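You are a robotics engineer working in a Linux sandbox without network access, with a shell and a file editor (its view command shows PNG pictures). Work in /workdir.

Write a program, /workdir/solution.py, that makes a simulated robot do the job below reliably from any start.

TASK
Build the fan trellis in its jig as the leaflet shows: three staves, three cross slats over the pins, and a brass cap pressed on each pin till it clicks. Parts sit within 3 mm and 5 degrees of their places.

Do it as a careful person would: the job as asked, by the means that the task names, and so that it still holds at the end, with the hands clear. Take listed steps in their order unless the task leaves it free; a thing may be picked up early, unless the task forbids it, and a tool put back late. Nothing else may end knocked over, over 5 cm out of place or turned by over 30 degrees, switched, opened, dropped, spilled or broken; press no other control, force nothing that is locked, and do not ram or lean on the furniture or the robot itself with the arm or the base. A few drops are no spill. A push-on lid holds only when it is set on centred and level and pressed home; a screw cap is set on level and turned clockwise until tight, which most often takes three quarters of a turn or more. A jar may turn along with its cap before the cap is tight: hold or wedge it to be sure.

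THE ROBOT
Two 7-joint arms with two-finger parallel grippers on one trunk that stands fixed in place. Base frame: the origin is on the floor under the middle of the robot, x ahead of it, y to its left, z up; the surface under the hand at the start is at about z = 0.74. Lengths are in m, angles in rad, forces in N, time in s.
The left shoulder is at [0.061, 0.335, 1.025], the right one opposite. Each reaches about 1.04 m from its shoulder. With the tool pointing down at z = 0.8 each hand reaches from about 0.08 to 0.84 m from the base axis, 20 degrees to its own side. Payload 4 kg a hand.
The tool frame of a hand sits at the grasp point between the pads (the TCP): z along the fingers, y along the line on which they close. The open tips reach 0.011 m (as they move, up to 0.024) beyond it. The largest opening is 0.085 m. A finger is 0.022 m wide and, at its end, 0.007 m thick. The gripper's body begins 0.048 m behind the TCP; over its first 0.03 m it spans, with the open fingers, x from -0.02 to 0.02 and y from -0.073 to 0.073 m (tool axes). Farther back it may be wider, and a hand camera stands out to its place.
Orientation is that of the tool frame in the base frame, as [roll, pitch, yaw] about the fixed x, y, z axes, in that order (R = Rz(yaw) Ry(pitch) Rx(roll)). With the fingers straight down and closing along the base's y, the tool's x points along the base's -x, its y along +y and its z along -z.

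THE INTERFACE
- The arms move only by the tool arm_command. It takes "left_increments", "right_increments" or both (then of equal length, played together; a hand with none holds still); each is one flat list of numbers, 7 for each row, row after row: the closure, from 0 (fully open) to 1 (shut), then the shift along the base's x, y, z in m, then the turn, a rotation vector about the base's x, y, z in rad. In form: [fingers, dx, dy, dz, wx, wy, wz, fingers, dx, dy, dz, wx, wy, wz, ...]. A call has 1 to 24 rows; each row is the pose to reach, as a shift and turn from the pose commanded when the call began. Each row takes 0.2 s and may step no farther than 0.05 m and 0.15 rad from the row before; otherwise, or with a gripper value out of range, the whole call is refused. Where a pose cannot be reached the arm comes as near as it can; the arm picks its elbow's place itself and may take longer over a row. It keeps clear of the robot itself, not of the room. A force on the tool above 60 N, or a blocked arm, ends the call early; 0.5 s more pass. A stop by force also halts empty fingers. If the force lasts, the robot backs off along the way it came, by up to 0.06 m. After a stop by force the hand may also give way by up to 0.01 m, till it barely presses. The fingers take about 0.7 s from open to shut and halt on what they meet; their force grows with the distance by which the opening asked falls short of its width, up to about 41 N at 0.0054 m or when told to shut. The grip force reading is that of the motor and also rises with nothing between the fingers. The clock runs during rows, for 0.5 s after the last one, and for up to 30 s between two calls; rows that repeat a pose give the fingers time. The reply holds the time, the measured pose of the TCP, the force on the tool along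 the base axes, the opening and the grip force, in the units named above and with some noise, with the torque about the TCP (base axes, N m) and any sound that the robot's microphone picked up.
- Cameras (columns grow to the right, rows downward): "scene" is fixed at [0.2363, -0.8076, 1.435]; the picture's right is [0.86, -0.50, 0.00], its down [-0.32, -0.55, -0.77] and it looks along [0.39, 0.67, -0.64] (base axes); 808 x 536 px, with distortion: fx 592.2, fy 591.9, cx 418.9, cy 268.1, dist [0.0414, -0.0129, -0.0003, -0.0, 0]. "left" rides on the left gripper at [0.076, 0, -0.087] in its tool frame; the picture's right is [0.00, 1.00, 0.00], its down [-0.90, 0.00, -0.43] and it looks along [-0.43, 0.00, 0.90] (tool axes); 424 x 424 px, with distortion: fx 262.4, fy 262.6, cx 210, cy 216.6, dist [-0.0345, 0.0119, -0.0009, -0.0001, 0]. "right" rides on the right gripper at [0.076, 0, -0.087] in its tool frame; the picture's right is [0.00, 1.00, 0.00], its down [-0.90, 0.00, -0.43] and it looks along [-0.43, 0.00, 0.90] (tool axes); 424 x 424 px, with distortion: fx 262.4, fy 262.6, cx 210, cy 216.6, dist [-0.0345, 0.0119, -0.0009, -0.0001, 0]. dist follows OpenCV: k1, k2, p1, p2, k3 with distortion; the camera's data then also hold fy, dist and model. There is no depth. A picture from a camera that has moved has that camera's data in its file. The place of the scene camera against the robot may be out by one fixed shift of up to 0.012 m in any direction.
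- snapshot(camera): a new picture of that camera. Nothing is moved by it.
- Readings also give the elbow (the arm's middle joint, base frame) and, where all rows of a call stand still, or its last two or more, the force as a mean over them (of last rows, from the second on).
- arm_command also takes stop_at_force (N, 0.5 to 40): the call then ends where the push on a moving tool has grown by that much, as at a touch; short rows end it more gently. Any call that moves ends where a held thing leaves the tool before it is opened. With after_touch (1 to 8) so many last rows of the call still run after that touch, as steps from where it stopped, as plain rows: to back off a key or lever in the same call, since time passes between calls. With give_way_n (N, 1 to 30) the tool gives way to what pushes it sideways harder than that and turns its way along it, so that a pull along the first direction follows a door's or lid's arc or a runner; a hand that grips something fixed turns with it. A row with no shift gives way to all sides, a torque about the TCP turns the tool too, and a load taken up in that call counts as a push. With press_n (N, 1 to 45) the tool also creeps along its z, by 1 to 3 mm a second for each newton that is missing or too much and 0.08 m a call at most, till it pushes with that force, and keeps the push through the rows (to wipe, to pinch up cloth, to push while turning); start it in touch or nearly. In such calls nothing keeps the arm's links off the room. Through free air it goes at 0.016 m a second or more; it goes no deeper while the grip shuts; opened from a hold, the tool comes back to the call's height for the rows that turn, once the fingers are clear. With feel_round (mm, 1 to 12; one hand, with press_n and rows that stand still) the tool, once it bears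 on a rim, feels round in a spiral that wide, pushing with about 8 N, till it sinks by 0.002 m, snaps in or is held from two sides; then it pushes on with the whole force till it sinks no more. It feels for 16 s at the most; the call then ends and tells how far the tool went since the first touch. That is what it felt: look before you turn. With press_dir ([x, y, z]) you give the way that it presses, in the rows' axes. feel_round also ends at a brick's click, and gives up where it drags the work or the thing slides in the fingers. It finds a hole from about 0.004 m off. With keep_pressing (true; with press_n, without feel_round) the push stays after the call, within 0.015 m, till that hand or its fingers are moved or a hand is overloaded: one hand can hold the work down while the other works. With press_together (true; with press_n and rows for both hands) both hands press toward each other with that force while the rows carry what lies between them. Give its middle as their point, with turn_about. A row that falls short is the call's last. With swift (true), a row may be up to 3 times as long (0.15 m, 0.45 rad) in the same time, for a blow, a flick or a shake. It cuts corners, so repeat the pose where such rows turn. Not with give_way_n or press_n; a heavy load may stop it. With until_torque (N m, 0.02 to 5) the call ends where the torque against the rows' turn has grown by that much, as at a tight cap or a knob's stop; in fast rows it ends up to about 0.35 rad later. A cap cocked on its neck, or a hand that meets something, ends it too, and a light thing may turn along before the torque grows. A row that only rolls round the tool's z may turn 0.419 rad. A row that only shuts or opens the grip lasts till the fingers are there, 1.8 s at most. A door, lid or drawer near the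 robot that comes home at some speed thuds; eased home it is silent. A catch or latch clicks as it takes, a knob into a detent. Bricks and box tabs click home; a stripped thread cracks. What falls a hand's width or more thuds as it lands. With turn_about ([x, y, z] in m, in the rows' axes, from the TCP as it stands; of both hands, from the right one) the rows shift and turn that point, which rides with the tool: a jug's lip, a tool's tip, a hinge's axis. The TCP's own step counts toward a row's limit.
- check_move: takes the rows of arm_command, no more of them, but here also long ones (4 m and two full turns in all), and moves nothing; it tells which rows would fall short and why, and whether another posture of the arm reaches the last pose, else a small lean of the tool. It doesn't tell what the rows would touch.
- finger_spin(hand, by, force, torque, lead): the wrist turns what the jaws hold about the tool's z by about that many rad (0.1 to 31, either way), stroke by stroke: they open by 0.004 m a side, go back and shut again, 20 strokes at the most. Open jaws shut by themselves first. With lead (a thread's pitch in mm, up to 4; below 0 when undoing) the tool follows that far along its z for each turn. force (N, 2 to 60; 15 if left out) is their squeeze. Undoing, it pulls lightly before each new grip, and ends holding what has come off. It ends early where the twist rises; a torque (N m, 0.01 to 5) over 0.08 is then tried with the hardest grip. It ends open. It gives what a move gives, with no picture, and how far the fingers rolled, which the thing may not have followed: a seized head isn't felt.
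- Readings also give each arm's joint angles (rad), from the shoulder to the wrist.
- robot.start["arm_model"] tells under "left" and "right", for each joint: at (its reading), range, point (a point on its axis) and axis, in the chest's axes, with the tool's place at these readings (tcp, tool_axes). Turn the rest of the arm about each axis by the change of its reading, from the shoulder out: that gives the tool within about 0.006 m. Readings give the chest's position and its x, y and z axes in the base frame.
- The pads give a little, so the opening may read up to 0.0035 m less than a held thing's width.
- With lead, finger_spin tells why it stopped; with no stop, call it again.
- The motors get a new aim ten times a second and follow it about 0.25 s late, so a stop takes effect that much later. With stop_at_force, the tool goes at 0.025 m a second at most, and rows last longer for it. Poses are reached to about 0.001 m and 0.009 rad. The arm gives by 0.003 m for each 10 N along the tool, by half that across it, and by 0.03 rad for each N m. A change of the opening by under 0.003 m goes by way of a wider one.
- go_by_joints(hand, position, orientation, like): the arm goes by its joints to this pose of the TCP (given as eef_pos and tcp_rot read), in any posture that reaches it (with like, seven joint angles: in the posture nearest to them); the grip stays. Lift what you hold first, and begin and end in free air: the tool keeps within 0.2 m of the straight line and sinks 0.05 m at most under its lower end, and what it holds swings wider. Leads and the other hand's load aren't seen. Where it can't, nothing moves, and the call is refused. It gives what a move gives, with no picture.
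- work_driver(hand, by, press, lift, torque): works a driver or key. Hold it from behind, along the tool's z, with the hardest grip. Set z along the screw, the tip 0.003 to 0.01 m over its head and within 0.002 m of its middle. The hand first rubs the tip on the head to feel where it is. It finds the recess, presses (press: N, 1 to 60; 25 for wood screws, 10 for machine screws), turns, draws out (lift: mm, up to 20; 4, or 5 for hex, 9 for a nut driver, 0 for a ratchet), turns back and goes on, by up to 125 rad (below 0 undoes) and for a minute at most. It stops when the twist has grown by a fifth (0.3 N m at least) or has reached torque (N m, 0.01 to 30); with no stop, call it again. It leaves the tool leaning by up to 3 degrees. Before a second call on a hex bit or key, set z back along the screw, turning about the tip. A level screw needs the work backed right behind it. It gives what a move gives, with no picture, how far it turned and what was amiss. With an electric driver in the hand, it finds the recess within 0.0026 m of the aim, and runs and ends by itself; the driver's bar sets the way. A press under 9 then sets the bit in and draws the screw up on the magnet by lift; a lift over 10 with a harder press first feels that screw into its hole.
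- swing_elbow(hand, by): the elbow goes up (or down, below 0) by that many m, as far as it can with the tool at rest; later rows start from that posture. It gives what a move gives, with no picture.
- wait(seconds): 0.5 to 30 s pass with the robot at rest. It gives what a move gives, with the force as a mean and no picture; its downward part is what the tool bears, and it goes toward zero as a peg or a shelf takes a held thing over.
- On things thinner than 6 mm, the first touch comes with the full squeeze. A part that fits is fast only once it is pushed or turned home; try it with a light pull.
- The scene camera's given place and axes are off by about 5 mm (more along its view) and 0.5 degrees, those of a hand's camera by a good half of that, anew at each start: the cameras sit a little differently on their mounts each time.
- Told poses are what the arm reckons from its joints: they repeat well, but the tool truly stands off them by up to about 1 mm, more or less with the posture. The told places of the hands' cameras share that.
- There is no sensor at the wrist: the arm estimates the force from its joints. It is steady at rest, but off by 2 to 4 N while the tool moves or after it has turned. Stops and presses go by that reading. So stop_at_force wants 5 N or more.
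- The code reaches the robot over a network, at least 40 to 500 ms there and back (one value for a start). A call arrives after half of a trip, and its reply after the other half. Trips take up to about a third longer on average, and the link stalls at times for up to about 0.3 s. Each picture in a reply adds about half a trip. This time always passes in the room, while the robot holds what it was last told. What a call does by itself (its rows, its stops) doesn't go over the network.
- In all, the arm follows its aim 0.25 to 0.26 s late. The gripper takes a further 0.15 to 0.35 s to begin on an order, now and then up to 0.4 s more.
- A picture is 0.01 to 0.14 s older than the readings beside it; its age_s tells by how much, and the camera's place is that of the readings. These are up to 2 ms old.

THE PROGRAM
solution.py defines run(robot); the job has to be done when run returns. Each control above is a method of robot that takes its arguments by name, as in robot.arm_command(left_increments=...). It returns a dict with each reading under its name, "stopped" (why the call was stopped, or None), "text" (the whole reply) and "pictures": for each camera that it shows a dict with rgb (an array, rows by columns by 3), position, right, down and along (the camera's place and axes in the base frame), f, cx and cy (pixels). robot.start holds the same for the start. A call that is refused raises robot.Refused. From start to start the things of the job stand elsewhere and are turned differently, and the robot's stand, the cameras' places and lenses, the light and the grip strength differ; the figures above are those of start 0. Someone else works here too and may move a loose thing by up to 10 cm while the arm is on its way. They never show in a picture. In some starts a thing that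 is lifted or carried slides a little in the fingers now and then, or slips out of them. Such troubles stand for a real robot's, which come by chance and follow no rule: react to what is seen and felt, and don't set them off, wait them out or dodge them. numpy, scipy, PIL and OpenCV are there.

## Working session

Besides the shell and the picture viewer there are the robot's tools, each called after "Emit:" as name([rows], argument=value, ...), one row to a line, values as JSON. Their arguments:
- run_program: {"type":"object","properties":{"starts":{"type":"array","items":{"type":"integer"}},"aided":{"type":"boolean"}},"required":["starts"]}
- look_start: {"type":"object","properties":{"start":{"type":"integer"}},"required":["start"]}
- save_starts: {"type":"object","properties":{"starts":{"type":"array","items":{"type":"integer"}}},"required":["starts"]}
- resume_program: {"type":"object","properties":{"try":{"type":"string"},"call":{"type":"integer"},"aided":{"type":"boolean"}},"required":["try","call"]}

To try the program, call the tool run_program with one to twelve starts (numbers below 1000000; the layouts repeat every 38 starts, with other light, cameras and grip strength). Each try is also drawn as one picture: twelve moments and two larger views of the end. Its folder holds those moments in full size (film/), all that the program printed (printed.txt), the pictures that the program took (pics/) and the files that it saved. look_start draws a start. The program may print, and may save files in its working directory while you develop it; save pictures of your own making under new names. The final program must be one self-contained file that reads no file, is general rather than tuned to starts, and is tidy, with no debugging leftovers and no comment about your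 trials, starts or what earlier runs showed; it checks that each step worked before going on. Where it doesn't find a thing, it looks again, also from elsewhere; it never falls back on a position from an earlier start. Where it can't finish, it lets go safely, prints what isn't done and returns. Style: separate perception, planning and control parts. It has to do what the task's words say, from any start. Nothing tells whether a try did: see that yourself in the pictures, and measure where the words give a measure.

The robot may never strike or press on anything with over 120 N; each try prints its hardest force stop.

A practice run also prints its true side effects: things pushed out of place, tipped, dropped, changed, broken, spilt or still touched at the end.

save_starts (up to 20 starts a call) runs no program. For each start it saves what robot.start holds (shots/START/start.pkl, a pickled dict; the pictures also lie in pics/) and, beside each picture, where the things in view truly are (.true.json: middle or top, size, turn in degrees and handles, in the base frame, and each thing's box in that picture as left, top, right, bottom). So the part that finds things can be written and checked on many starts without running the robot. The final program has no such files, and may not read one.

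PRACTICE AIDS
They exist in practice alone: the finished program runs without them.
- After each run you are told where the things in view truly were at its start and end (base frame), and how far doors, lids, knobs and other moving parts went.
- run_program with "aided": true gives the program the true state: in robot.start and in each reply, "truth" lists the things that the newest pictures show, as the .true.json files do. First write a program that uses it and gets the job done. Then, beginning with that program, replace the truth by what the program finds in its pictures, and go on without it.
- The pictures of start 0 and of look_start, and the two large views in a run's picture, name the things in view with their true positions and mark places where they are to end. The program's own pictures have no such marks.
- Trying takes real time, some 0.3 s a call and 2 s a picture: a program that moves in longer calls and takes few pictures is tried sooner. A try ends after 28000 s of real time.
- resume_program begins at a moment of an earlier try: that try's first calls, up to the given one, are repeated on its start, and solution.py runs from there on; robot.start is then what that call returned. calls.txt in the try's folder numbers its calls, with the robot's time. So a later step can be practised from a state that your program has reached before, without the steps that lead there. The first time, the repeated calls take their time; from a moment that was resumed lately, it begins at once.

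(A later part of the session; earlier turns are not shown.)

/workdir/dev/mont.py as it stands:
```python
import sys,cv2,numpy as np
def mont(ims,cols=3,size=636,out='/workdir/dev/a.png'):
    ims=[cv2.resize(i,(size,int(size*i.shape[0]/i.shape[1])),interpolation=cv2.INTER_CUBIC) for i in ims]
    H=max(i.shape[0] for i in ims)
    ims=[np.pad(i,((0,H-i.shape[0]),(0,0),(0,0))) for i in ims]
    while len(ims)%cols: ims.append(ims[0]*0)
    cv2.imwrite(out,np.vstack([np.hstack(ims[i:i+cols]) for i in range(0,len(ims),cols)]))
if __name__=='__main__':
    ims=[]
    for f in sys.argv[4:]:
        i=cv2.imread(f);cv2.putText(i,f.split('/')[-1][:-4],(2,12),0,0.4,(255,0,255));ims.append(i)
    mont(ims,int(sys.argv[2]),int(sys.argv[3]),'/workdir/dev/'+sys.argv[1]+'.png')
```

```bash
cd /workdir; ls; ls src dev runs; wc -l src/*; cat src/10_head.py src/20_geometry.py
```

```text
dev
pics
runs
shots
solution.py
src
start0
dev:
__pycache__
a.png
b.png
base.py
base2.py
cal.pkl
mont.py
ov.py
t1.py
t2.py
t3.py
t4.py
u.py
v.py

runs:
003_start0
004_start33
004_start4
004_start9
005_start33

src:
10_head.py
20_geometry.py
30_fit.py
40_detect.py
   18 src/10_head.py
  274 src/20_geometry.py
  260 src/30_fit.py
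  256 src/40_detect.py
  808 total
"""Builds the fan trellis in its jig: notched stave, pinned staves, cross slats, brass caps.

GEOMETRY    poses, and the shapes of the kit's parts and of the gripper
PERCEPTION  finds the parts in the hand cameras' pictures and fits their poses to the edges seen
PLANNING    arm kinematics, viewpoints, grasps and free spots
CONTROL     moves, guarded contacts, and the checked steps of the job

Lengths are in metres and angles in radians; shapes alone are written in millimetres.
"""
import itertools
from dataclasses import dataclass
from functools import lru_cache

import cv2
import numpy as np
from scipy.spatial import ConvexHull
from scipy.spatial.transform import Rotation

# ==================================================================================================
# GEOMETRY
# ==================================================================================================

MM = 1e-3
DEG = np.pi / 180
UP = np.array([0.0, 0.0, 1.0])


def rot(x=0.0, y=0.0, z=0.0):
    return cv2.Rodrigues(np.array([x, y, z], float))[0]


def rotvec(matrix):
    return Rotation.from_matrix(matrix).as_rotvec()


def frame(axes=np.eye(3), origin=(0.0, 0.0, 0.0)):
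    pose = np.eye(4)
    pose[:3, :3], pose[:3, 3] = axes, origin
    return pose


def shift(x=0.0, y=0.0, z=0.0):
    return frame(origin=(x, y, z))


def turn(x=0.0, y=0.0, z=0.0):
    return frame(rot(x, y, z))


def inverse(pose):
    return frame(pose[:3, :3].T, -pose[:3, :3].T @ pose[:3, 3])


def carry(pose, points):
    return np.asarray(points) @ pose[:3, :3].T + pose[:3, 3]


def offset(start, end):
    """Shift and rotation vector that lead from one pose to another, in the first one's axes."""
    step = inverse(start) @ end
    return np.r_[step[:3, 3], rotvec(step[:3, :3])]


def nudged(pose, step):
    return pose @ frame(rot(*step[3:]), step[:3])


def heading_of(pose):
    return np.arctan2(pose[1, 0], pose[0, 0])


def norm(vectors):
    return np.sqrt(np.sum(np.square(vectors), axis=-1))


def unit(vectors):
    return vectors / np.maximum(norm(vectors), 1e-12)[..., None]


def swing(start, end):
    """Rotation vector of the shortest turn from one direction to another."""
    axis = np.cross(start, end)
    return unit(axis) * np.arctan2(norm(axis), start @ end)


def box(xs, ys, zs):
    return np.array(list(itertools.product(xs, ys, zs)), float) * MM


def prism(outline, zs):
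    return np.array([(x, y, z) for z in zs for x, y in outline], float) * MM


def lathe(profile, x=0.0, sides=20):
    """Points of a round thing about an upright axis, from (radius, height) pairs."""
    angles = (np.arange(sides) + 0.5) * 2 * np.pi / sides
    return np.array([(x + r * np.cos(a), r * np.sin(a), z) for r, z in profile for a in angles]) * MM


def closed(line):
    return np.vstack([line, line[:1]])


def rectangle(x, y, z):
    return closed(prism([(x, y), (-x, y), (-x, -y), (x, -y)], (z,)))


class Solid:
    """A convex piece of a shape. One that is not `edged` hides things but is not looked for."""

    def __init__(self, points, material, edged=True):
        self.hull = ConvexHull(points)
        self.points, self.material, self.edged = points, material, edged
        self.planes = np.unique(self.hull.equations.round(6), axis=0)
        self.middle = (points.min(0) + points.max(0)) / 2
        self.radius = norm(points - self.middle).max()

    def creases(self):
        """Each edge's two ends and the normals of the two faces that meet there."""
        normals = self.hull.equations[:, :3]
        for face, neighbours in enumerate(self.hull.neighbors):
            for corner, other in enumerate(neighbours):
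                if other > face and normals[face] @ normals[other] < 0.9999:
                    ends = self.points[np.delete(self.hull.simplices[face], corner)]
                    yield ends[0], ends[1], normals[face], normals[other]

    def distance(self, points):
        """How far points lie outside the solid at least; negative inside."""
        return (points @ self.planes[:, :3].T + self.planes[:, 3]).max(-1)

    def entry(self, eye, rays):
        """How far each unit ray from the eye goes before it enters; infinite if it misses."""
        reach = np.full(len(rays), np.inf)
        centre = self.middle - eye
        near = np.flatnonzero(centre @ centre - (rays @ centre) ** 2 < self.radius ** 2)
        if len(near):
            slope = self.planes[:, :3] @ rays[near].T + 1e-15
            cross = -(self.planes[:, :3] @ eye + self.planes[:, 3])[:, None] / slope
            enter = np.where(slope < 0, cross, 0).max(0)
            leave = np.where(slope > 0, cross, np.inf).min(0)
            reach[near] = np.where(enter < leave, enter, np.inf)
        return reach


class Shape:
    """Convex solids and flat rims (of holes, of a plate), with sample points along all edges."""

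    def __init__(self, name, solids, rims=(), spacing=2 * MM):
        self.name, self.solids = name, solids
        edges = [(a, b, m, n, m + n, solid.material, index)
                 for index, solid in enumerate(solids) if solid.edged
                 for a, b, m, n in solid.creases()]
        edges += [(a, b, UP, -UP, np.cross(b - a, UP), material, -1)
                  for line, material in rims for a, b in zip(line, line[1:])]
        rows = []
        for a, b, m, n, outward, material, index in edges:
            length = norm(b - a)
            count = int(np.ceil(length / (spacing if length < 30 * MM else 2 * spacing)))
            points = a + np.outer((np.arange(count) + 0.5) / count, b - a)
            shared = np.r_[(b - a) / count, m, n, outward, material, index]
            rows.append(np.c_[points, np.tile(shared, (count, 1))])
        table = np.vstack(rows)
        self.samples, self.spans, self.faces_a, self.faces_b, self.outward = np.split(table[:, :15], 5, 1)
        self.materials, self.owners = table[:, 15].astype(int), table[:, 16].astype(int)
        self.corners = np.vstack([solid.points for solid in solids])


class Body:
    """A shape at a pose: in the base frame, on another body, or in the tool frame of a hand."""

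    def __init__(self, shape, local, parent=None, hand=None):
        self.shape, self.local, self.parent, self.hand = shape, local, parent, hand

    @property
    def pose(self):
        return self.parent.pose @ self.local if self.parent else self.local

    @property
    def place(self):
        return self.pose[:3, 3]


DARK, WHITE, GREEN, REDWOOD, PINE, BRASS, HOLLOW = range(7)

TABLE_Z = 0.74
BOARD_Z = TABLE_Z + 9 * MM
JIG_Z = BOARD_Z + 12 * MM
FAN_ANGLE = 14 * DEG
PIN_XS = (-40, 40, 120)


def stave_slot(side):
    """Where the middle of a stave's bar lies in the jig; the jig's origin is on its top face."""
    return shift(-0.148, side * 0.02, 6 * MM) @ turn(z=side * FAN_ANGLE) @ shift(0.15)


def pin_place(side, row):
    return carry(stave_slot(side), (PIN_XS[row] * MM, 0, 0))[:2]


def slat_slot(row):
    return shift(pin_place(1, row)[0], 0, 16 * MM) @ turn(z=np.pi / 2)


def cap_slot(side, row):
    return shift(*pin_place(side, row), 27.5 * MM)


def make_jig():
    def block(length, inner):
        return np.vstack([box((-length / 2, length / 2), (inner, inner + 5.4), (0, 4.4)),
                          box((-length / 2, length / 2), (inner + 2.3, inner + 5.4), (7.3,))])

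    blocks = [(shift(x * MM) @ turn(z=angle), block(13, 7.6)) for x in (-91.3, 81.3) for angle in (0, np.pi)]
    blocks += [(turn(z=np.pi / 2), block(11.2, 151.4)), (turn(z=-np.pi / 2), block(13, 151.4))]
    solids = [Solid(box((-170, 170), (-115, 115), (-12, 0)), WHITE, edged=False)]
    solids += [Solid(carry(stave_slot(side) @ shift(z=-6 * MM) @ pose, points), DARK)
               for side in (-1, 0, 1) for pose, points in blocks]
    return Shape("jig", solids, [(rectangle(169.8, 114.7, -0.9), WHITE)])


def stave_outline(end):
    return [(-150, -2), (-128, -7), (end, -7), (end, 7), (-128, 7), (-150, 2)]


def make_pinned_stave():
    pins = [Solid(lathe([(2.6, 6), (2.6, 21.6), (1.4, 24)], x, 12), BRASS) for x in PIN_XS]
    return Shape("pinned stave", [Solid(prism(stave_outline(150), (-6, 6)), REDWOOD)] + pins)


def make_notched_stave():
    cuts = [(x + 150) * np.cos(FAN_ANGLE) - 150 + side * 9.6 for x in PIN_XS for side in (-1, 1)] + [150]
    pieces = [prism(stave_outline(150), (-6, 6)), prism(stave_outline(cuts[0]), (5, 11))]
    pieces += [box(ends, (-7, 7), (5, 11)) for ends in zip(cuts[1::2], cuts[2::2])]
    rims = [(prism([(x, y), (x, -y)], (11,)), HOLLOW) for x, y in zip(cuts[:-1], itertools.cycle((6, -6)))]
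    return Shape("notched stave", [Solid(piece, REDWOOD) for piece in pieces], rims)


def make_slat(row):
    hole = pin_place(1, row)[1] / MM
    outline = [(sx * (hole + x), sy * y) for x, y in ((14.2, 9), (16.9, 7.9), (18, 5.2))
               for sx in (-1, 1) for sy in (-1, 1)]
    rims = [(closed(lathe([(4, z)], x, 16)), HOLLOW) for x in (-hole, hole) for z in (-4, 4)]
    name = ("short", "medium", "long")[row] + " slat"
    return Shape(name, [Solid(prism(outline, (-4, 4)), PINE)], rims)


def make_cap():
    profile = [(7.4, -7.5), (7.4, 2.6), (6.4, 5.7), (3.5, 7.3), (0.5, 7.5)]
    return Shape("cap", [Solid(lathe(profile), BRASS)], [(closed(lathe([(4, -7.5)])), HOLLOW)], 1.5 * MM)


def make_board():
    rails = [Solid(box((x - 5, x + 5), (-362, -208), (0, 8)), PINE) for x in (2, 84)]
    plate = Solid(box((-160, 160), (-420, 420), (-9, 0)), PINE, edged=False)
    return Shape("board", [plate] + rails, [(rectangle(160, 420, 0), GREEN)])


JIG, BOARD, CAP = make_jig(), make_board(), make_cap()
PINNED, NOTCHED = make_pinned_stave(), make_notched_stave()
STAVES = (NOTCHED, PINNED)
SLATS = tuple(make_slat(row) for row in range(3))

FULL_GAP = 0.085
CAMERA_MOUNT = frame(rot(y=-25.5 * DEG) @ rot(z=np.pi / 2), (0.0763, 0.0, -0.0872))


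def tip_reach(gap):
    """How far the finger tips stand beyond the TCP; the fingers swing on links as they open."""
    return 0.024 - 0.0572 + np.sqrt(0.0572 ** 2 - (gap / 2 - 0.0055) ** 2)


@lru_cache(maxsize=None)
def make_gripper(gap):
    """The gripper in its tool frame: two pads with true edges, then roomy hulls for the rest."""
    y, tip = gap / 2 / MM, tip_reach(gap) / MM
    rounding = [(11, 37.5), (11, 5.5), (10.3, 2.7), (8.2, 0.6), (5.5, -0.1)]
    pad = np.vstack([box((-x, x), (y + 0.1, y + 6.4), (tip - z,)) for x, z in rounding])
    back = np.vstack([box((-7.5, 7.5), (y + 4, y + 12), (tip - 7,)),
                      box((-7.5, 7.5), (y + 4, y + 13), (tip - 40,))])
    knuckle = np.vstack([box((-12, 12), (y + 1, y + 15), (tip - 37,)),
                         box((-18, 18), (y, y + 15), (tip - 60,)),
                         box((-18, 18), (6, 21), (-82,))])
    link = np.vstack([box((-12, 12), (y + 10, y + 30), (tip - 44,)),
                      box((-12, 12), (y + 10, y + 46), (tip - 75, tip - 90))])
    sides = [[points * (1, sign, 1) for sign in (-1, 1)] for points in (pad, back, knuckle, link)]
    solids = [Solid(points, DARK) for points in sides[0]]
    solids += [Solid(points, DARK, edged=False) for pair in sides[1:] for points in pair]
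    palm = np.vstack([box((-15, 15), (-24, 24), (-52,)), box((-38, 38), (-30, 30), (-80,))])
    return Shape("gripper", solids + [Solid(palm, DARK, edged=False)])
```

```bash
cd /workdir; cat src/30_fit.py
```

```text
# ==================================================================================================
# PERCEPTION
# ==================================================================================================

RED, GOLD, LIGHT, GREY = range(4)

# How the four colour channels fall across the outline of each material, from inside to outside.
EDGE_FALL = np.array([[0, 0, -0.15, -0.25],
                      [0, -0.5, 0, 0.3],
                      [-1.6, 0, 0, 0],
                      [1.6, 0, 0, 0],
                      [0, 0.7, 0.3, 0],
                      [0, 0.5, 0.22, 0],
                      [0, 0, -0.15, -0.25]], np.float32)
FAINTEST_EDGE = 0.03


class Camera:
    """A hand camera's seat in the tool frame, as far as it is known."""

    def __init__(self, hand):
        self.hand, self.local = hand, CAMERA_MOUNT


class View:
    """One picture of a hand camera, in colour channels that depend little on the light."""

    def __init__(self, picture, camera, gap):
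        self.camera, self.gap = camera, round(gap, 4)
        axes = np.array([picture["right"], picture["down"], picture["along"]]).T
        told = frame(Rotation.from_matrix(axes).as_matrix(), picture["position"])
        self.told = self.local = told @ inverse(CAMERA_MOUNT)
        self.focal = np.array([picture["f"], picture.get("fy", picture["f"])])
        self.centre = np.array([picture["cx"], picture["cy"]])
        self.distortion = picture.get("dist", np.zeros(5))
        rgb = cv2.GaussianBlur(np.asarray(picture["rgb"], np.float32), (0, 0), 0.7)
        r, g, b = cv2.split(np.log(rgb + 12))
        self.colours = cv2.merge([r - g - 0.25 * (g - b), g - b, g, rgb.mean(2) / 128])
        self.size = np.array(r.shape[::-1])
        self._open_area = (None, None)

    @property
    def eye(self):
        return self.local @ self.camera.local

    def pose_of(self, body):
        return self.local @ body.local if body.hand else body.pose

    def pixels(self, points):
        """Pixels of points in the camera's frame."""
        flat = points[..., :2] / np.maximum(points[..., 2:], 1e-3)
        x, y = np.clip(flat[..., 0], -1.5, 1.5), np.clip(flat[..., 1], -1.5, 1.5)
        k1, k2, p1, p2, k3 = self.distortion
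        r2 = np.minimum(x * x + y * y, 1.6)
        radial = 1 + r2 * (k1 + r2 * (k2 + r2 * k3))
        skew = np.stack([2 * p1 * x * y + p2 * (r2 + 2 * x * x), p1 * (r2 + 2 * y * y) + 2 * p2 * x * y], -1)
        return (flat * radial[..., None] + skew) * self.focal + self.centre

    def project(self, points):
        return self.pixels(carry(inverse(self.eye), points))

    def open_area(self):
        """Mask of the pixels that the gripper leaves free."""
        if self._open_area[0] is not self.camera.local:
            covered = np.zeros(self.size[::-1], np.uint8)
            for index, solid in enumerate(make_gripper(round(self.gap, 3)).solids):
                corners = self.pixels(carry(inverse(self.camera.local), solid.points))
                hull = cv2.convexHull(corners.round().astype(np.int32))
                cv2.fillConvexPoly(covered, hull, 1)
                cv2.polylines(covered, [hull], True, 1, 2 if index < 2 else 6)
            self._open_area = (self.camera.local, covered == 0)
        return self._open_area[1]

    def inside(self, pixels):
        return np.all((pixels > 4) & (pixels < self.size - 5), axis=-1)

    def shows(self, pixels):
        index = np.clip(pixels, 0, self.size - 1).round().astype(int)
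        return self.inside(pixels) & self.open_area()[index[..., 1], index[..., 0]]

    def sample(self, pixels):
        """Colours at a two-dimensional array of pixels."""
        return cv2.remap(self.colours, pixels.astype(np.float32), None, cv2.INTER_LINEAR,
                         borderMode=cv2.BORDER_REPLICATE)


class Outline:
    """The stretches of some bodies' outlines that one view should show."""

    def __init__(self, view, bodies, others):
        self.view, self.bodies = view, bodies
        to_camera = inverse(view.eye)
        columns = zip(*(self._silhouette(number, to_camera) for number in range(len(bodies))))
        body, local, point, side, span, material, solid = (np.concatenate(c) for c in columns)

        # An edge is of use if nothing hides either side and something else lies behind it.
        depth = np.tile(norm(point), 2)
        margin = side * (1.6 * point[:, 2:] / view.focal[0])
        rays = unit(np.vstack([point + margin, point - margin]))
        outer = np.arange(len(rays)) < len(point)
        bodies_twice, solids_twice, materials_twice = (np.tile(a, 2) for a in (body, solid, material))
        spoilt = np.zeros(len(rays), bool)
        for number, other in enumerate(bodies + [b for b in others if b not in bodies]):
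            back = inverse(to_camera @ view.pose_of(other))
            turned = rays @ back[:3, :3].T
            for index, piece in enumerate(other.shape.solids):
                entry = piece.entry(back[:3, 3], turned)
                alike = outer & (materials_twice == piece.material) & (entry < np.inf)
                own = (bodies_twice == number) & (solids_twice == index)
                spoilt |= ~own & ((entry < depth - 2.5 * MM) | alike)
        keep = ~(spoilt[outer] | spoilt[~outer])

        self.body, self.local, self.material, self.solid = body[keep], local[keep], material[keep], solid[keep]
        pixel = view.pixels(point[keep])
        along = view.pixels(point[keep] + span[keep]) - pixel
        across = unit(along[:, ::-1] * (1, -1))
        outward = view.pixels(point[keep] + margin[keep]) - pixel
        self.normal = across * np.sign(np.sum(across * outward, 1))[:, None]
        self.length = np.minimum(norm(along), 4.0)
        self.edge = self.strength = None

    def _silhouette(self, number, to_camera):
        body = self.bodies[number]
        shape, pose = body.shape, to_camera @ self.view.pose_of(body)
        sight = shape.samples - inverse(pose)[:3, 3]
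        index = np.flatnonzero(np.sum(sight * shape.faces_a, 1) * np.sum(sight * shape.faces_b, 1) < 0)
        pixel = self.view.pixels(carry(pose, shape.samples[index]))
        index = index[self.view.inside(pixel) if shape.name == "gripper" else self.view.shows(pixel)]
        side = unit(np.cross(shape.spans[index], sight[index]))
        side *= np.sign(np.sum(side * shape.outward[index], 1))[:, None]
        return (np.full(len(index), number), shape.samples[index], carry(pose, shape.samples[index]),
                side @ pose[:3, :3].T, shape.spans[index] @ pose[:3, :3].T,
                shape.materials[index], shape.owners[index])

    def points(self):
        poses = np.array([self.view.pose_of(body) for body in self.bodies])[self.body]
        return np.einsum("nij,nj->ni", poses[:, :3, :3], self.local) + poses[:, :3, 3]

    def search(self, reach):
        """Finds the picture's edge across each sample, at most `reach` pixels away."""
        pixel = self.view.project(self.points())
        steps = np.arange(-reach - 2, reach + 3)
        colours = self.view.sample(pixel[:, None] + steps[:, None] * self.normal[:, None])
        change = colours[:, :-2] - colours[:, 2:]
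        fall = np.einsum("nkc,nc->nk", change, EDGE_FALL[self.material])
        fall += np.abs(change[..., RED]) * (self.material == PINE)[:, None]
        middle = fall[:, 1:-1]
        peaks = np.where((middle >= fall[:, :-2]) & (middle > fall[:, 2:]) & (middle > FAINTEST_EDGE), middle, 0)
        best = np.argmax(peaks * np.exp(-0.7 * (steps[2:-2] / reach) ** 2), 1)
        rows = np.arange(len(best))
        before, at, after = (fall[rows, best + k] for k in range(3))
        fraction = np.clip((before - after) / np.minimum(2 * (before - 2 * at + after), -1e-9), -0.5, 0.5)
        self.edge = pixel + (steps[2:-2][best] + fraction)[:, None] * self.normal
        self.strength = np.minimum(peaks[rows, best] / (3 * FAINTEST_EDGE), 1)

    def misfit(self):
        """Points, their pixel distance outside the edges found, and its gradient in space."""
        points, eye = self.points(), self.view.eye
        seen = carry(inverse(eye), points)
        miss = np.sum((self.view.pixels(seen) - self.edge) * self.normal, 1)
        sideways = self.normal * self.view.focal / seen[:, 2:]
        gradient = np.c_[sideways, -np.sum(sideways * seen[:, :2], 1) / seen[:, 2]]
        return points, miss, gradient @ eye[:3, :3].T


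@dataclass
class Match:
    """For each outline sample of a fit: whose it is, its length in pixels, how well it is borne out."""
    bodies: list
    body: np.ndarray
    material: np.ndarray
    solid: np.ndarray
    local: np.ndarray
    length: np.ndarray
    support: np.ndarray

    def of(self, body):
        return self.body == self.bodies.index(body)

    def seen(self, which=slice(None)):
        return self.length[which].sum()

    def share(self, which=slice(None)):
        return (self.length * self.support)[which].sum() / (self.seen(which) + 5)

    def evidence(self, which=slice(None)):
        return (self.length * (self.support - 0.5))[which].sum()


def slack(shifts, turns):
    """How far a pose may be off: mm along and degrees about its own axes."""
    return np.r_[np.broadcast_to(shifts, 3) * MM, np.broadcast_to(turns, 3) * DEG]


TOLD_POSE_SLACK = slack(0.25, 0.07)
BLOOM_SLACK = 0.4
EDGE_NOISE = 1.5


def fit(views, bodies, loose, others=(), reaches=(7, 4, 2, 2)):
    """Moves the `loose` bodies or cameras until the outlines of `bodies` lie on the views' edges.

    `loose` maps each to its expected pose and its slack. The told tool poses give a little too,
    and each material may look a little wider or narrower than it is. `others` only hide things.
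    """
    loose = {**loose, **{view: (view.told, TOLD_POSE_SLACK) for view in views}}
    column = {item: 6 * number for number, item in enumerate(loose)}
    count = 6 * len(loose)
    stiffness = np.concatenate([s for _, s in loose.values()] + [np.full(len(EDGE_FALL), BLOOM_SLACK)]) ** -2.0
    bloom = np.zeros(len(EDGE_FALL))

    def derivatives(outline, points, gradient):
        view, rows = outline.view, np.zeros((len(points), len(stiffness)))
        moment = np.cross(points, gradient)

        def add(item, pose, which, sign):
            if item in column and which.any():
                x, y, z = pose[:3, 3]
                about = moment[which] + gradient[which] @ np.array([[0, -z, y], [z, 0, -x], [-y, x, 0]])
                rows[which, column[item]:column[item] + 6] = sign * np.hstack(
                    [gradient[which] @ pose[:3, :3], about @ pose[:3, :3]])

        for number, body in enumerate(bodies):
            add(body, view.pose_of(body), outline.body == number, 1)
        for parent in {body.parent for body in bodies} - {None}:
            add(parent, parent.pose, np.array([b.parent is parent for b in bodies])[outline.body], 1)
        add(view, view.local, np.array([not b.hand for b in bodies])[outline.body], -1)
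        add(view.camera, view.eye, outline.body >= 0, -1)
        rows[np.arange(len(points)), count + outline.material] = 1
        return rows

    for reach in reaches:
        outlines = [o for o in (Outline(view, bodies, others) for view in views) if len(o.body)]
        for outline in outlines:
            outline.search(reach)
        for tolerance in (reach / 2, reach / 3):
            drift = np.concatenate([offset(expected, item.local) for item, (expected, _) in loose.items()] + [bloom])
            matrix, pull = np.diag(stiffness), stiffness * drift
            for outline in outlines:
                points, miss, gradient = outline.misfit()
                miss = miss + bloom[outline.material]
                weight = outline.length * outline.strength / (1 + (miss / tolerance) ** 2) / EDGE_NOISE ** 2
                rows = derivatives(outline, points, gradient)
                weighted = rows.T * (weight * (2 / reach) ** 2)
                matrix += weighted @ rows
                pull += weighted @ miss
            step = -np.linalg.solve(matrix, pull)
            bloom += step[count:]
            for item, start in column.items():
                item.local = nudged(item.local, step[start:start + 6])

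    tables = [(np.zeros(0, int),) * 3 + (np.zeros((0, 3)), np.zeros(0), np.zeros(0))]
    for o in outlines:
        miss = o.misfit()[1] + bloom[o.material]
        tables.append((o.body, o.material, o.solid, o.local, o.length, o.strength * np.exp(-(miss / 1.2) ** 2)))
    for view in views:
        view.local = view.told
    return Match(bodies, *(np.concatenate(c) for c in zip(*tables)))
```

```bash
cd /workdir; cat src/40_detect.py; cat dev/v.py; cat dev/t4.py
```

```text
CAMERA_SLACK = slack((3, 3, 5), 0.3)


def calibrate(views, jig=None):
    """Finds a camera's true seat from the finger pads in its pictures, and from the jig if given."""
    camera = views[0].camera
    pads = Body(make_gripper(views[0].gap), np.eye(4), hand=camera.hand)
    if jig is None:
        loose = {camera: (CAMERA_MOUNT, CAMERA_SLACK * (1, 1, 1, 0.1, 0.1, 1))}
        return fit(views, [pads], loose, reaches=(24, 14, 8, 4, 2)).share()
    loose = {camera: (CAMERA_MOUNT, CAMERA_SLACK), jig: (jig.local, slack(5, 2))}
    return fit(views, [pads, jig], loose, reaches=(5, 3, 2, 2)).share()


class TopView:
    """Several views laid out on the work surface: rows run along x, columns along y."""

    CORNER = np.array([0.16, -0.76])
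    CELL = 2 * MM
    SIZE = (430, 760)

    def __init__(self, views):
        grid = np.dstack([*(np.indices(self.SIZE) * self.CELL + self.CORNER[:, None, None]),
                          np.full(self.SIZE, JIG_Z - 3 * MM)]).astype(np.float32)
        sums, weights = np.zeros((*self.SIZE, 4), np.float32), np.full(self.SIZE, 1e-9, np.float32)
        for camera in dict.fromkeys(view.camera for view in views):
            layers = []
            for view in (v for v in views if v.camera is camera):
                pixels = view.project(grid)
                steep = (view.eye[2, 3] - JIG_Z) / norm(grid - view.eye[:3, 3])
                layers.append((view.sample(pixels), view.shows(pixels) * steep ** 16))
            table, board = self._references(np.vstack([colours[weight > 0][::7] for colours, weight in layers]))
            for colours, weight in layers:
                sums += self._classes(colours, table, board) * weight[..., None]
                weights += weight
        self.known = (weights > 1e-8).astype(np.float32)
        self.green, self.white, self.dark, self.redwood = cv2.split(sums / weights[..., None])

    @staticmethod
    def _references(colours):
        """The colours of the table and of the green board in one camera."""
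        low, high = np.percentile(colours[:, RED], (3, 75))
        level = (colours[:, RED] - low) / (high - low)
        return np.median(colours[level > 0.75], 0), np.median(colours[level < 0.25], 0)

    @staticmethod
    def _classes(colours, table, board):
        span = max(table[RED] - board[RED], 0.15)
        redness = (colours[..., RED] - board[RED]) / span
        blue = colours[..., LIGHT] - colours[..., GOLD]
        pale = np.clip((0.65 * min(board[GOLD], table[GOLD]) - colours[..., GOLD]) / 0.05 + 0.5, 0, 1)
        white = pale * np.clip((blue - table[LIGHT] + table[GOLD] + 0.15) / 0.2, 0, 1)
        green = np.clip((0.45 - redness) / 0.2, 0, 1) * (1 - white)
        disc = cv2.getStructuringElement(cv2.MORPH_ELLIPSE, (17, 17))
        dark = np.clip(cv2.morphologyEx(colours[..., LIGHT], cv2.MORPH_BLACKHAT, disc) - 0.3, 0, 1) * (redness < 0.9)
        ridge = cv2.morphologyEx(redness, cv2.MORPH_TOPHAT, disc)
        redwood = np.clip(np.minimum(redness - 1.1, ridge - 0.15) / 0.35, 0, 1)
        return np.dstack([green, white, dark, redwood])

    def best(self, layers, angles, coarse=1):
        """For each cell the best score of some templates over all angles, and the angle that has it.

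        A layer is a map and its template: convex polygons, each with its total weight.
        """
        cell = self.CELL * coarse
        radius = int(max(norm(p[:, :2]).max() for _, template in layers for p, _ in template) / cell) + 2
        maps = [cv2.blur(image.astype(np.float32), (2 * coarse - 1,) * 2)[::coarse, ::coarse] for image, _ in layers]
        top, top_angle = np.full(maps[0].shape, -np.inf), np.zeros(maps[0].shape)
        for angle in angles:
            score = 0
            for image, (_, template) in zip(maps, layers):
                kernel = np.zeros((2 * radius + 1,) * 2, np.float32)
                for polygon, weight in template:
                    corners = (carry(turn(z=angle), polygon)[:, 1::-1] / cell + radius) * 16
                    patch = cv2.fillConvexPoly(np.zeros_like(kernel), cv2.convexHull(corners.astype(np.int32)), 1, shift=4)
                    kernel += patch * (weight / patch.sum())
                score = score + cv2.filter2D(image, -1, kernel, borderType=cv2.BORDER_CONSTANT)
            top_angle[score > top] = angle
            top = np.maximum(top, score)
        return top, top_angle

    def peaks(self, layers, angles, coarse=1, apart=(0.1, 0.1)):
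        """Yields the score and the pose at z = 0 of the best matches, the best first."""
        top, top_angle = self.best(layers, angles, coarse)
        places = np.dstack(np.indices(top.shape)) * self.CELL * coarse + self.CORNER
        while top.max() > 0:
            index = np.unravel_index(top.argmax(), top.shape)
            pose = shift(*places[index]) @ turn(z=top_angle[index])
            yield top[index], pose
            top[np.all(np.abs((places - places[index]) @ pose[:2, :2]) < apart, -1)] = 0


def showing(views, body, most=3):
    """The views that show most of a body, from nearest."""
    points = carry(body.pose, body.shape.samples[::7])
    worth = [view.shows(view.project(points)).mean() / norm(view.eye[:3, 3] - body.place) for view in views]
    return [views[i] for i in np.argsort(worth)[::-1][:most] if worth[i] > 0]


def refine(views, body, give, others=(), reaches=(7, 4, 2, 2)):
    return fit(views, [body], {body: (body.local, give)}, others, reaches)


def find_board(top, views):
    template = [(rectangle(160, 420, 0), 1.0)]
    for _, pose in itertools.islice(top.peaks([(top.green, template)], np.arange(-12, 13, 2) * DEG, 2), 1):
        board = Body(BOARD, pose @ shift(z=BOARD_Z))
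        if refine(views, board, slack((10, 10, 0.1), (0.01, 0.01, 2)), reaches=(12, 6, 3)).share() > 0.25:
            return board
    return None


def find_jig(top, views, built=()):
    """The jig's pose; `built` are the shapes and poses of what already lies in it."""
    plate = [(rectangle(170, 115, 0), 2.0), (rectangle(186, 131, 0), -1.4)]
    blocks = [(solid.points, 1 / 18) for solid in JIG.solids[1:]]
    layers = [(top.white - 0.3 * top.known, plate), (top.dark, blocks)]
    found = []
    for _, pose in itertools.islice(top.peaks(layers, np.arange(0, 360, 3) * DEG, 2), 3):
        for way in (0, np.pi):
            jig = Body(JIG, pose @ shift(z=JIG_Z) @ turn(z=way))
            parts = [Body(shape, local, jig) for shape, local in built]
            match = refine(showing(views, jig, 4), jig, slack((10, 10, 1), (1, 1, 4)), parts, (12, 7, 4, 2, 2))
            found.append((min(match.share(match.material == DARK), match.share()), jig.local))
        share, pose = max(found, key=lambda f: f[0])
        if share > 0.45:
            return pose
    return None


def resting_z(points, below):
    """The height of the highest surface under each point, among the table and some bodies."""
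    heights = np.full(len(points), TABLE_Z)
    sky = np.r_[points[:, :2].mean(0), 100.0]
    rays = unit(np.c_[points[:, :2], heights] - sky)
    for body in below:
        back = inverse(body.pose)
        for solid in body.shape.solids:
            heights = np.maximum(heights, sky[2] + rays[:, 2] * solid.entry(carry(back, sky), rays @ back[:3, :3].T))
    return heights


def telling(match):
    """How well the parts of a stave that tell its kind and its way round are borne out."""
    ends = np.abs(match.local[:, 0]) > 125 * MM
    return match.evidence(ends | (match.material != REDWOOD)) + 0.15 * match.evidence()


def identify_stave(views, pose, others, rolls=(0,)):
    """The kind of stave and its pose that best explain a bar seen at about this pose."""
    found = []
    for shape, way, roll in itertools.product(STAVES, (0, np.pi), rolls):
        stave = Body(shape, pose @ turn(z=way) @ turn(x=roll))
        match = refine(views, stave, slack((6, 4, 1.5), (1, 1, 2)), others)
        found.append((telling(match), match.share(), stave))
    return max(found, key=lambda f: f[0])[1:]


def find_staves(top, views, known):
    bar = [(rectangle(150, 5, 0), 1.0)]
    bar += [(rectangle(150, 2, 0) + (0, side * 15 * MM, 0), -0.3) for side in (-1, 1)]
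    bar += [(rectangle(8, 5, 0) + (side * 160 * MM, 0, 0), -0.05) for side in (-1, 1)]
    staves = []
    for score, pose in itertools.islice(top.peaks([(top.redwood, bar)], np.arange(0, 180, 2) * DEG, apart=(0.2, 0.012)), 8):
        if score < 0.25:
            break
        if any(b.shape in STAVES and norm(b.place[:2] - pose[:2, 3]) < 10 * MM for b in known + staves):
            continue
        pose = pose @ shift(z=resting_z(carry(pose, box((-20, 0, 20), (0,), (0,))), known).max() + 6 * MM)
        share, stave = identify_stave(showing(views, Body(PINNED, pose)), pose, known + staves)
        if share > 0.5 and not any(overlap(stave, other) for other in known + staves):
            staves.append(stave)
    return staves


def overlap(body, other):
    """Whether two bodies claim much the same room, so that they cannot both be there."""
    axis = np.outer(np.linspace(-0.9, 0.9, 19), (body.shape.corners[:, 0].max(), 0, 0))
    inside = other.shape.solids[0].distance(carry(inverse(other.pose) @ body.pose, axis)) < 1 * MM
    return other.shape not in (JIG, BOARD) and inside.mean() > 0.3


def spots(view, image, diameter, least, heights):
    """Places of round bright spots of about this diameter, at the heights that a function gives."""
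    sigma = 0.3 * diameter * view.focal[0] / (view.eye[2, 3] - JIG_Z)
    response = cv2.GaussianBlur(image, (0, 0), sigma) - cv2.GaussianBlur(image, (0, 0), 2.5 * sigma)
    rows, columns = np.nonzero((response > least) & (response >= cv2.dilate(response, np.ones((7, 7)))))
    pixels = np.c_[columns, rows].astype(float)
    keep = view.shows(pixels)
    if not keep.any():
        return []
    rays = np.c_[(pixels[keep] - view.centre) / view.focal, np.ones(keep.sum())]
    for _ in range(3):
        rays[:, :2] += (pixels[keep] - view.pixels(rays)) / view.focal
    rays, eye = rays @ view.eye[:3, :3].T, view.eye[:3, 3]
    places = eye + rays * ((JIG_Z - eye[2]) / np.minimum(rays[:, 2:], -0.1))
    places = eye + rays * ((heights(places) - eye[2])[:, None] / np.minimum(rays[:, 2:], -0.1))
    return list(zip(response[rows, columns][keep], places))


def distinct(found, apart):
    """The places of the strongest spots on the work surface, one for each cluster."""
    places = []
    for _, place in sorted(found, key=lambda f: -f[0]):
        cell = (place[:2] - TopView.CORNER) / TopView.CELL
        if np.all((cell > 0) & (cell < TopView.SIZE)) and all(norm(place[:2] - p[:2]) > apart for p in places):
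            places.append(place)
    return places


def find_slats(views, known, shapes):
    """Slats are told by two dark holes the right way apart, then by their outline."""
    holes = distinct([spot for view in views for spot in spots(
        view, -view.colours[..., LIGHT], 7 * MM, 0.15, lambda p: np.full(len(p), JIG_Z))], 4 * MM)
    ring = lathe([(6.5, 0)], sides=10)

    def ringed(place):
        view = min((v for v in views if v.shows(v.project(place))), key=lambda v: norm(v.eye[:3, 3] - place))
        light = view.sample(view.project(np.vstack([place, place + ring]))[None])[0, :, LIGHT]
        return np.sort(light[1:])[1] - light[0] > 0.2 and np.ptp(np.sort(light[1:])[2:]) < 0.6

    holes = [hole for hole in holes if ringed(hole)]
    slats = []
    for shape in shapes:
        spacing, found = 2 * pin_place(1, SLATS.index(shape))[1], []
        for a, b in itertools.combinations(holes, 2):
            if abs(norm(a - b) - spacing) < 2 * MM + 0.05 * spacing:
                pose = shift(*(a + b)[:2] / 2) @ turn(z=np.arctan2(*(a - b)[1::-1]))
                under = resting_z(np.linspace(a, b, 41), known)
                slat = Body(shape, pose @ shift(z=(under[:21].max() + under[20:].max()) / 2 + 4 * MM))
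                match = refine(showing(views, slat, 2), slat, slack((4, 4, 2), (1, 2, 3)), known, (5, 3, 2))
                ends = (np.abs(match.local[:, 0]) > spacing / 2) & (match.material == PINE)
                found.append((min(match.share(), match.share(ends), match.share(match.material == HOLLOW)), slat))
        share, slat = max(found, key=lambda f: f[0], default=(0, None))
        if share > 0.4:
            slats.append(slat)
    return slats


def find_caps(views, known):
    """Brass spots that are no pins and no known caps, as upright caps, the plainest first."""
    found = [spot for view in views for spot in spots(
        view, view.colours[..., GOLD] - 0.7 * np.maximum(view.colours[..., RED], 0), 15 * MM, 0.13,
        lambda p: resting_z(p, known) + 7.5 * MM)]
    brass = [carry(body.pose, solid.middle) for body in known for solid in body.shape.solids if solid.material == BRASS]
    caps = []
    for place in distinct(found, 11 * MM)[:40]:
        if any(norm(place[:2] - p[:2]) < 10 * MM for p in brass):
            continue
        cap = Body(CAP, shift(*place))
        share = refine(showing(views, cap, 2), cap, slack((4, 4, 2), 0.1), known, (4, 3, 2)).share()
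        if share > 0.45 and all(norm(cap.place - other.place) > 10 * MM for _, other in caps):
            caps.append((share, cap))
    return [cap for _, cap in sorted(caps, key=lambda c: -c[0])]


import os;os.environ['OPENBLAS_NUM_THREADS']='1'
import sys,glob,pickle,time;sys.path.insert(0,'/workdir/dev')
from mont import mont
for _f in sorted(glob.glob('/workdir/src/*.py')): exec(compile(open(_f).read(),_f,'exec'))
np.set_printoptions(precision=2,suppress=True,linewidth=200)
def load(r): return pickle.load(open(f'/workdir/runs/{r}/out.pkl','rb'))
def mk(p,cam):
    v=View(p,cam,p['gap']);v.rgb=p['rgb'];v.p=p;return v
def draw(v,bodies,others=(),k=3,mask=True,crop=None):
    im=cv2.resize(np.ascontiguousarray(v.rgb[...,::-1]),None,fx=k,fy=k,interpolation=cv2.INTER_CUBIC)
    if mask:
        cs,_=cv2.findContours(cv2.resize((~v.open_area()).astype(np.uint8),None,fx=k,fy=k),cv2.RETR_LIST,cv2.CHAIN_APPROX_NONE);cv2.drawContours(im,cs,-1,(255,128,0),1)
    if bodies:
        o=Outline(v,list(bodies),others)
        for u in (v.project(o.points())+.5)*k-.5: cv2.circle(im,tuple(int(round(x)) for x in u),1,(255,0,255),-1)
    if crop is not None:
        u=(v.project(np.array(crop[0]))+.5)*k;im=cv2.getRectSubPix(im,(crop[1]*k,)*2,tuple(float(x) for x in np.clip(u,0,423*k)))
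    return im
def tune(P,score,steps=(1.0,0.5,0.3),keys=None):
    for st in steps:
        for k in keys or list(P):
            x0=P[k];f=lambda x:score({**P,k:x})
            xs=[x0-st,x0,x0+st];ys=[f(x) for x in xs]
            for _ in range(4):
                if ys[0]>ys[1] and ys[0]>ys[2]: xs=[xs[0]-st]+xs[:2];ys=[f(xs[0])]+ys[:2]
                elif ys[2]>ys[1]: xs=xs[1:]+[xs[2]+st];ys=ys[1:]+[f(xs[2])]
            d=ys[0]-2*ys[1]+ys[2]
            P[k]=round(float(xs[1]+(np.clip(0.5*(ys[0]-ys[2])/d,-1,1)*st if d<0 else 0)),2)
        print(st,score(P),P,flush=True)
exec(open('/workdir/dev/v.py').read())
from ov import truth
for s in eval(sys.argv[1]):
    d=pickle.load(open(f'shots/{s}/start.pkl','rb'));T=truth(s);V=[];t0=time.time()
    o=f'{s}'
    for h in ('left','right'):
        p=d['pictures'][h];p['gap']=d[h+'_finger_gap'];v=mk(p,Camera(h));V.append(v);o+=' %.2f'%calibrate([v])
    def cmp(b):
        k=b.shape.name.split()[0];c=[t for t in T if k in t['name']]
        if not c: return f' {k}?'
        t=min(c,key=lambda t:norm(b.place[:2]-t['centre'][:2]));e=norm(b.place[:2]-t['centre'][:2])*1e3
        a=(heading_of(b.pose)/DEG-t['yaw']+180)%360-180
        if k in('short','medium','long','board'):a=a%180-90
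        if k=='cap':return f' c{e:.0f}' if e<8 else f' c!{b.place}'
        return f' {k[:2]}{e:.0f}'+(f'/{a:.0f}!' if abs(a)>2 else '')
    top=TopView(V);b=find_board(top,V);j=find_jig(top,V)
    K=[x for x in (b,Body(JIG,j) if j is not None else None) if x]
    K+=find_staves(top,V,K);K+=find_slats(V,K,SLATS);K+=find_caps(V,K)
    print(o+''.join(cmp(x) for x in K),round(time.time()-t0,1),flush=True)
mont([(np.dstack([top.white,top.green,top.redwood])*200+top.dark[...,None]*100).clip(0,255).astype(np.uint8)]+[draw(v,K) for v in V],3,640)
```

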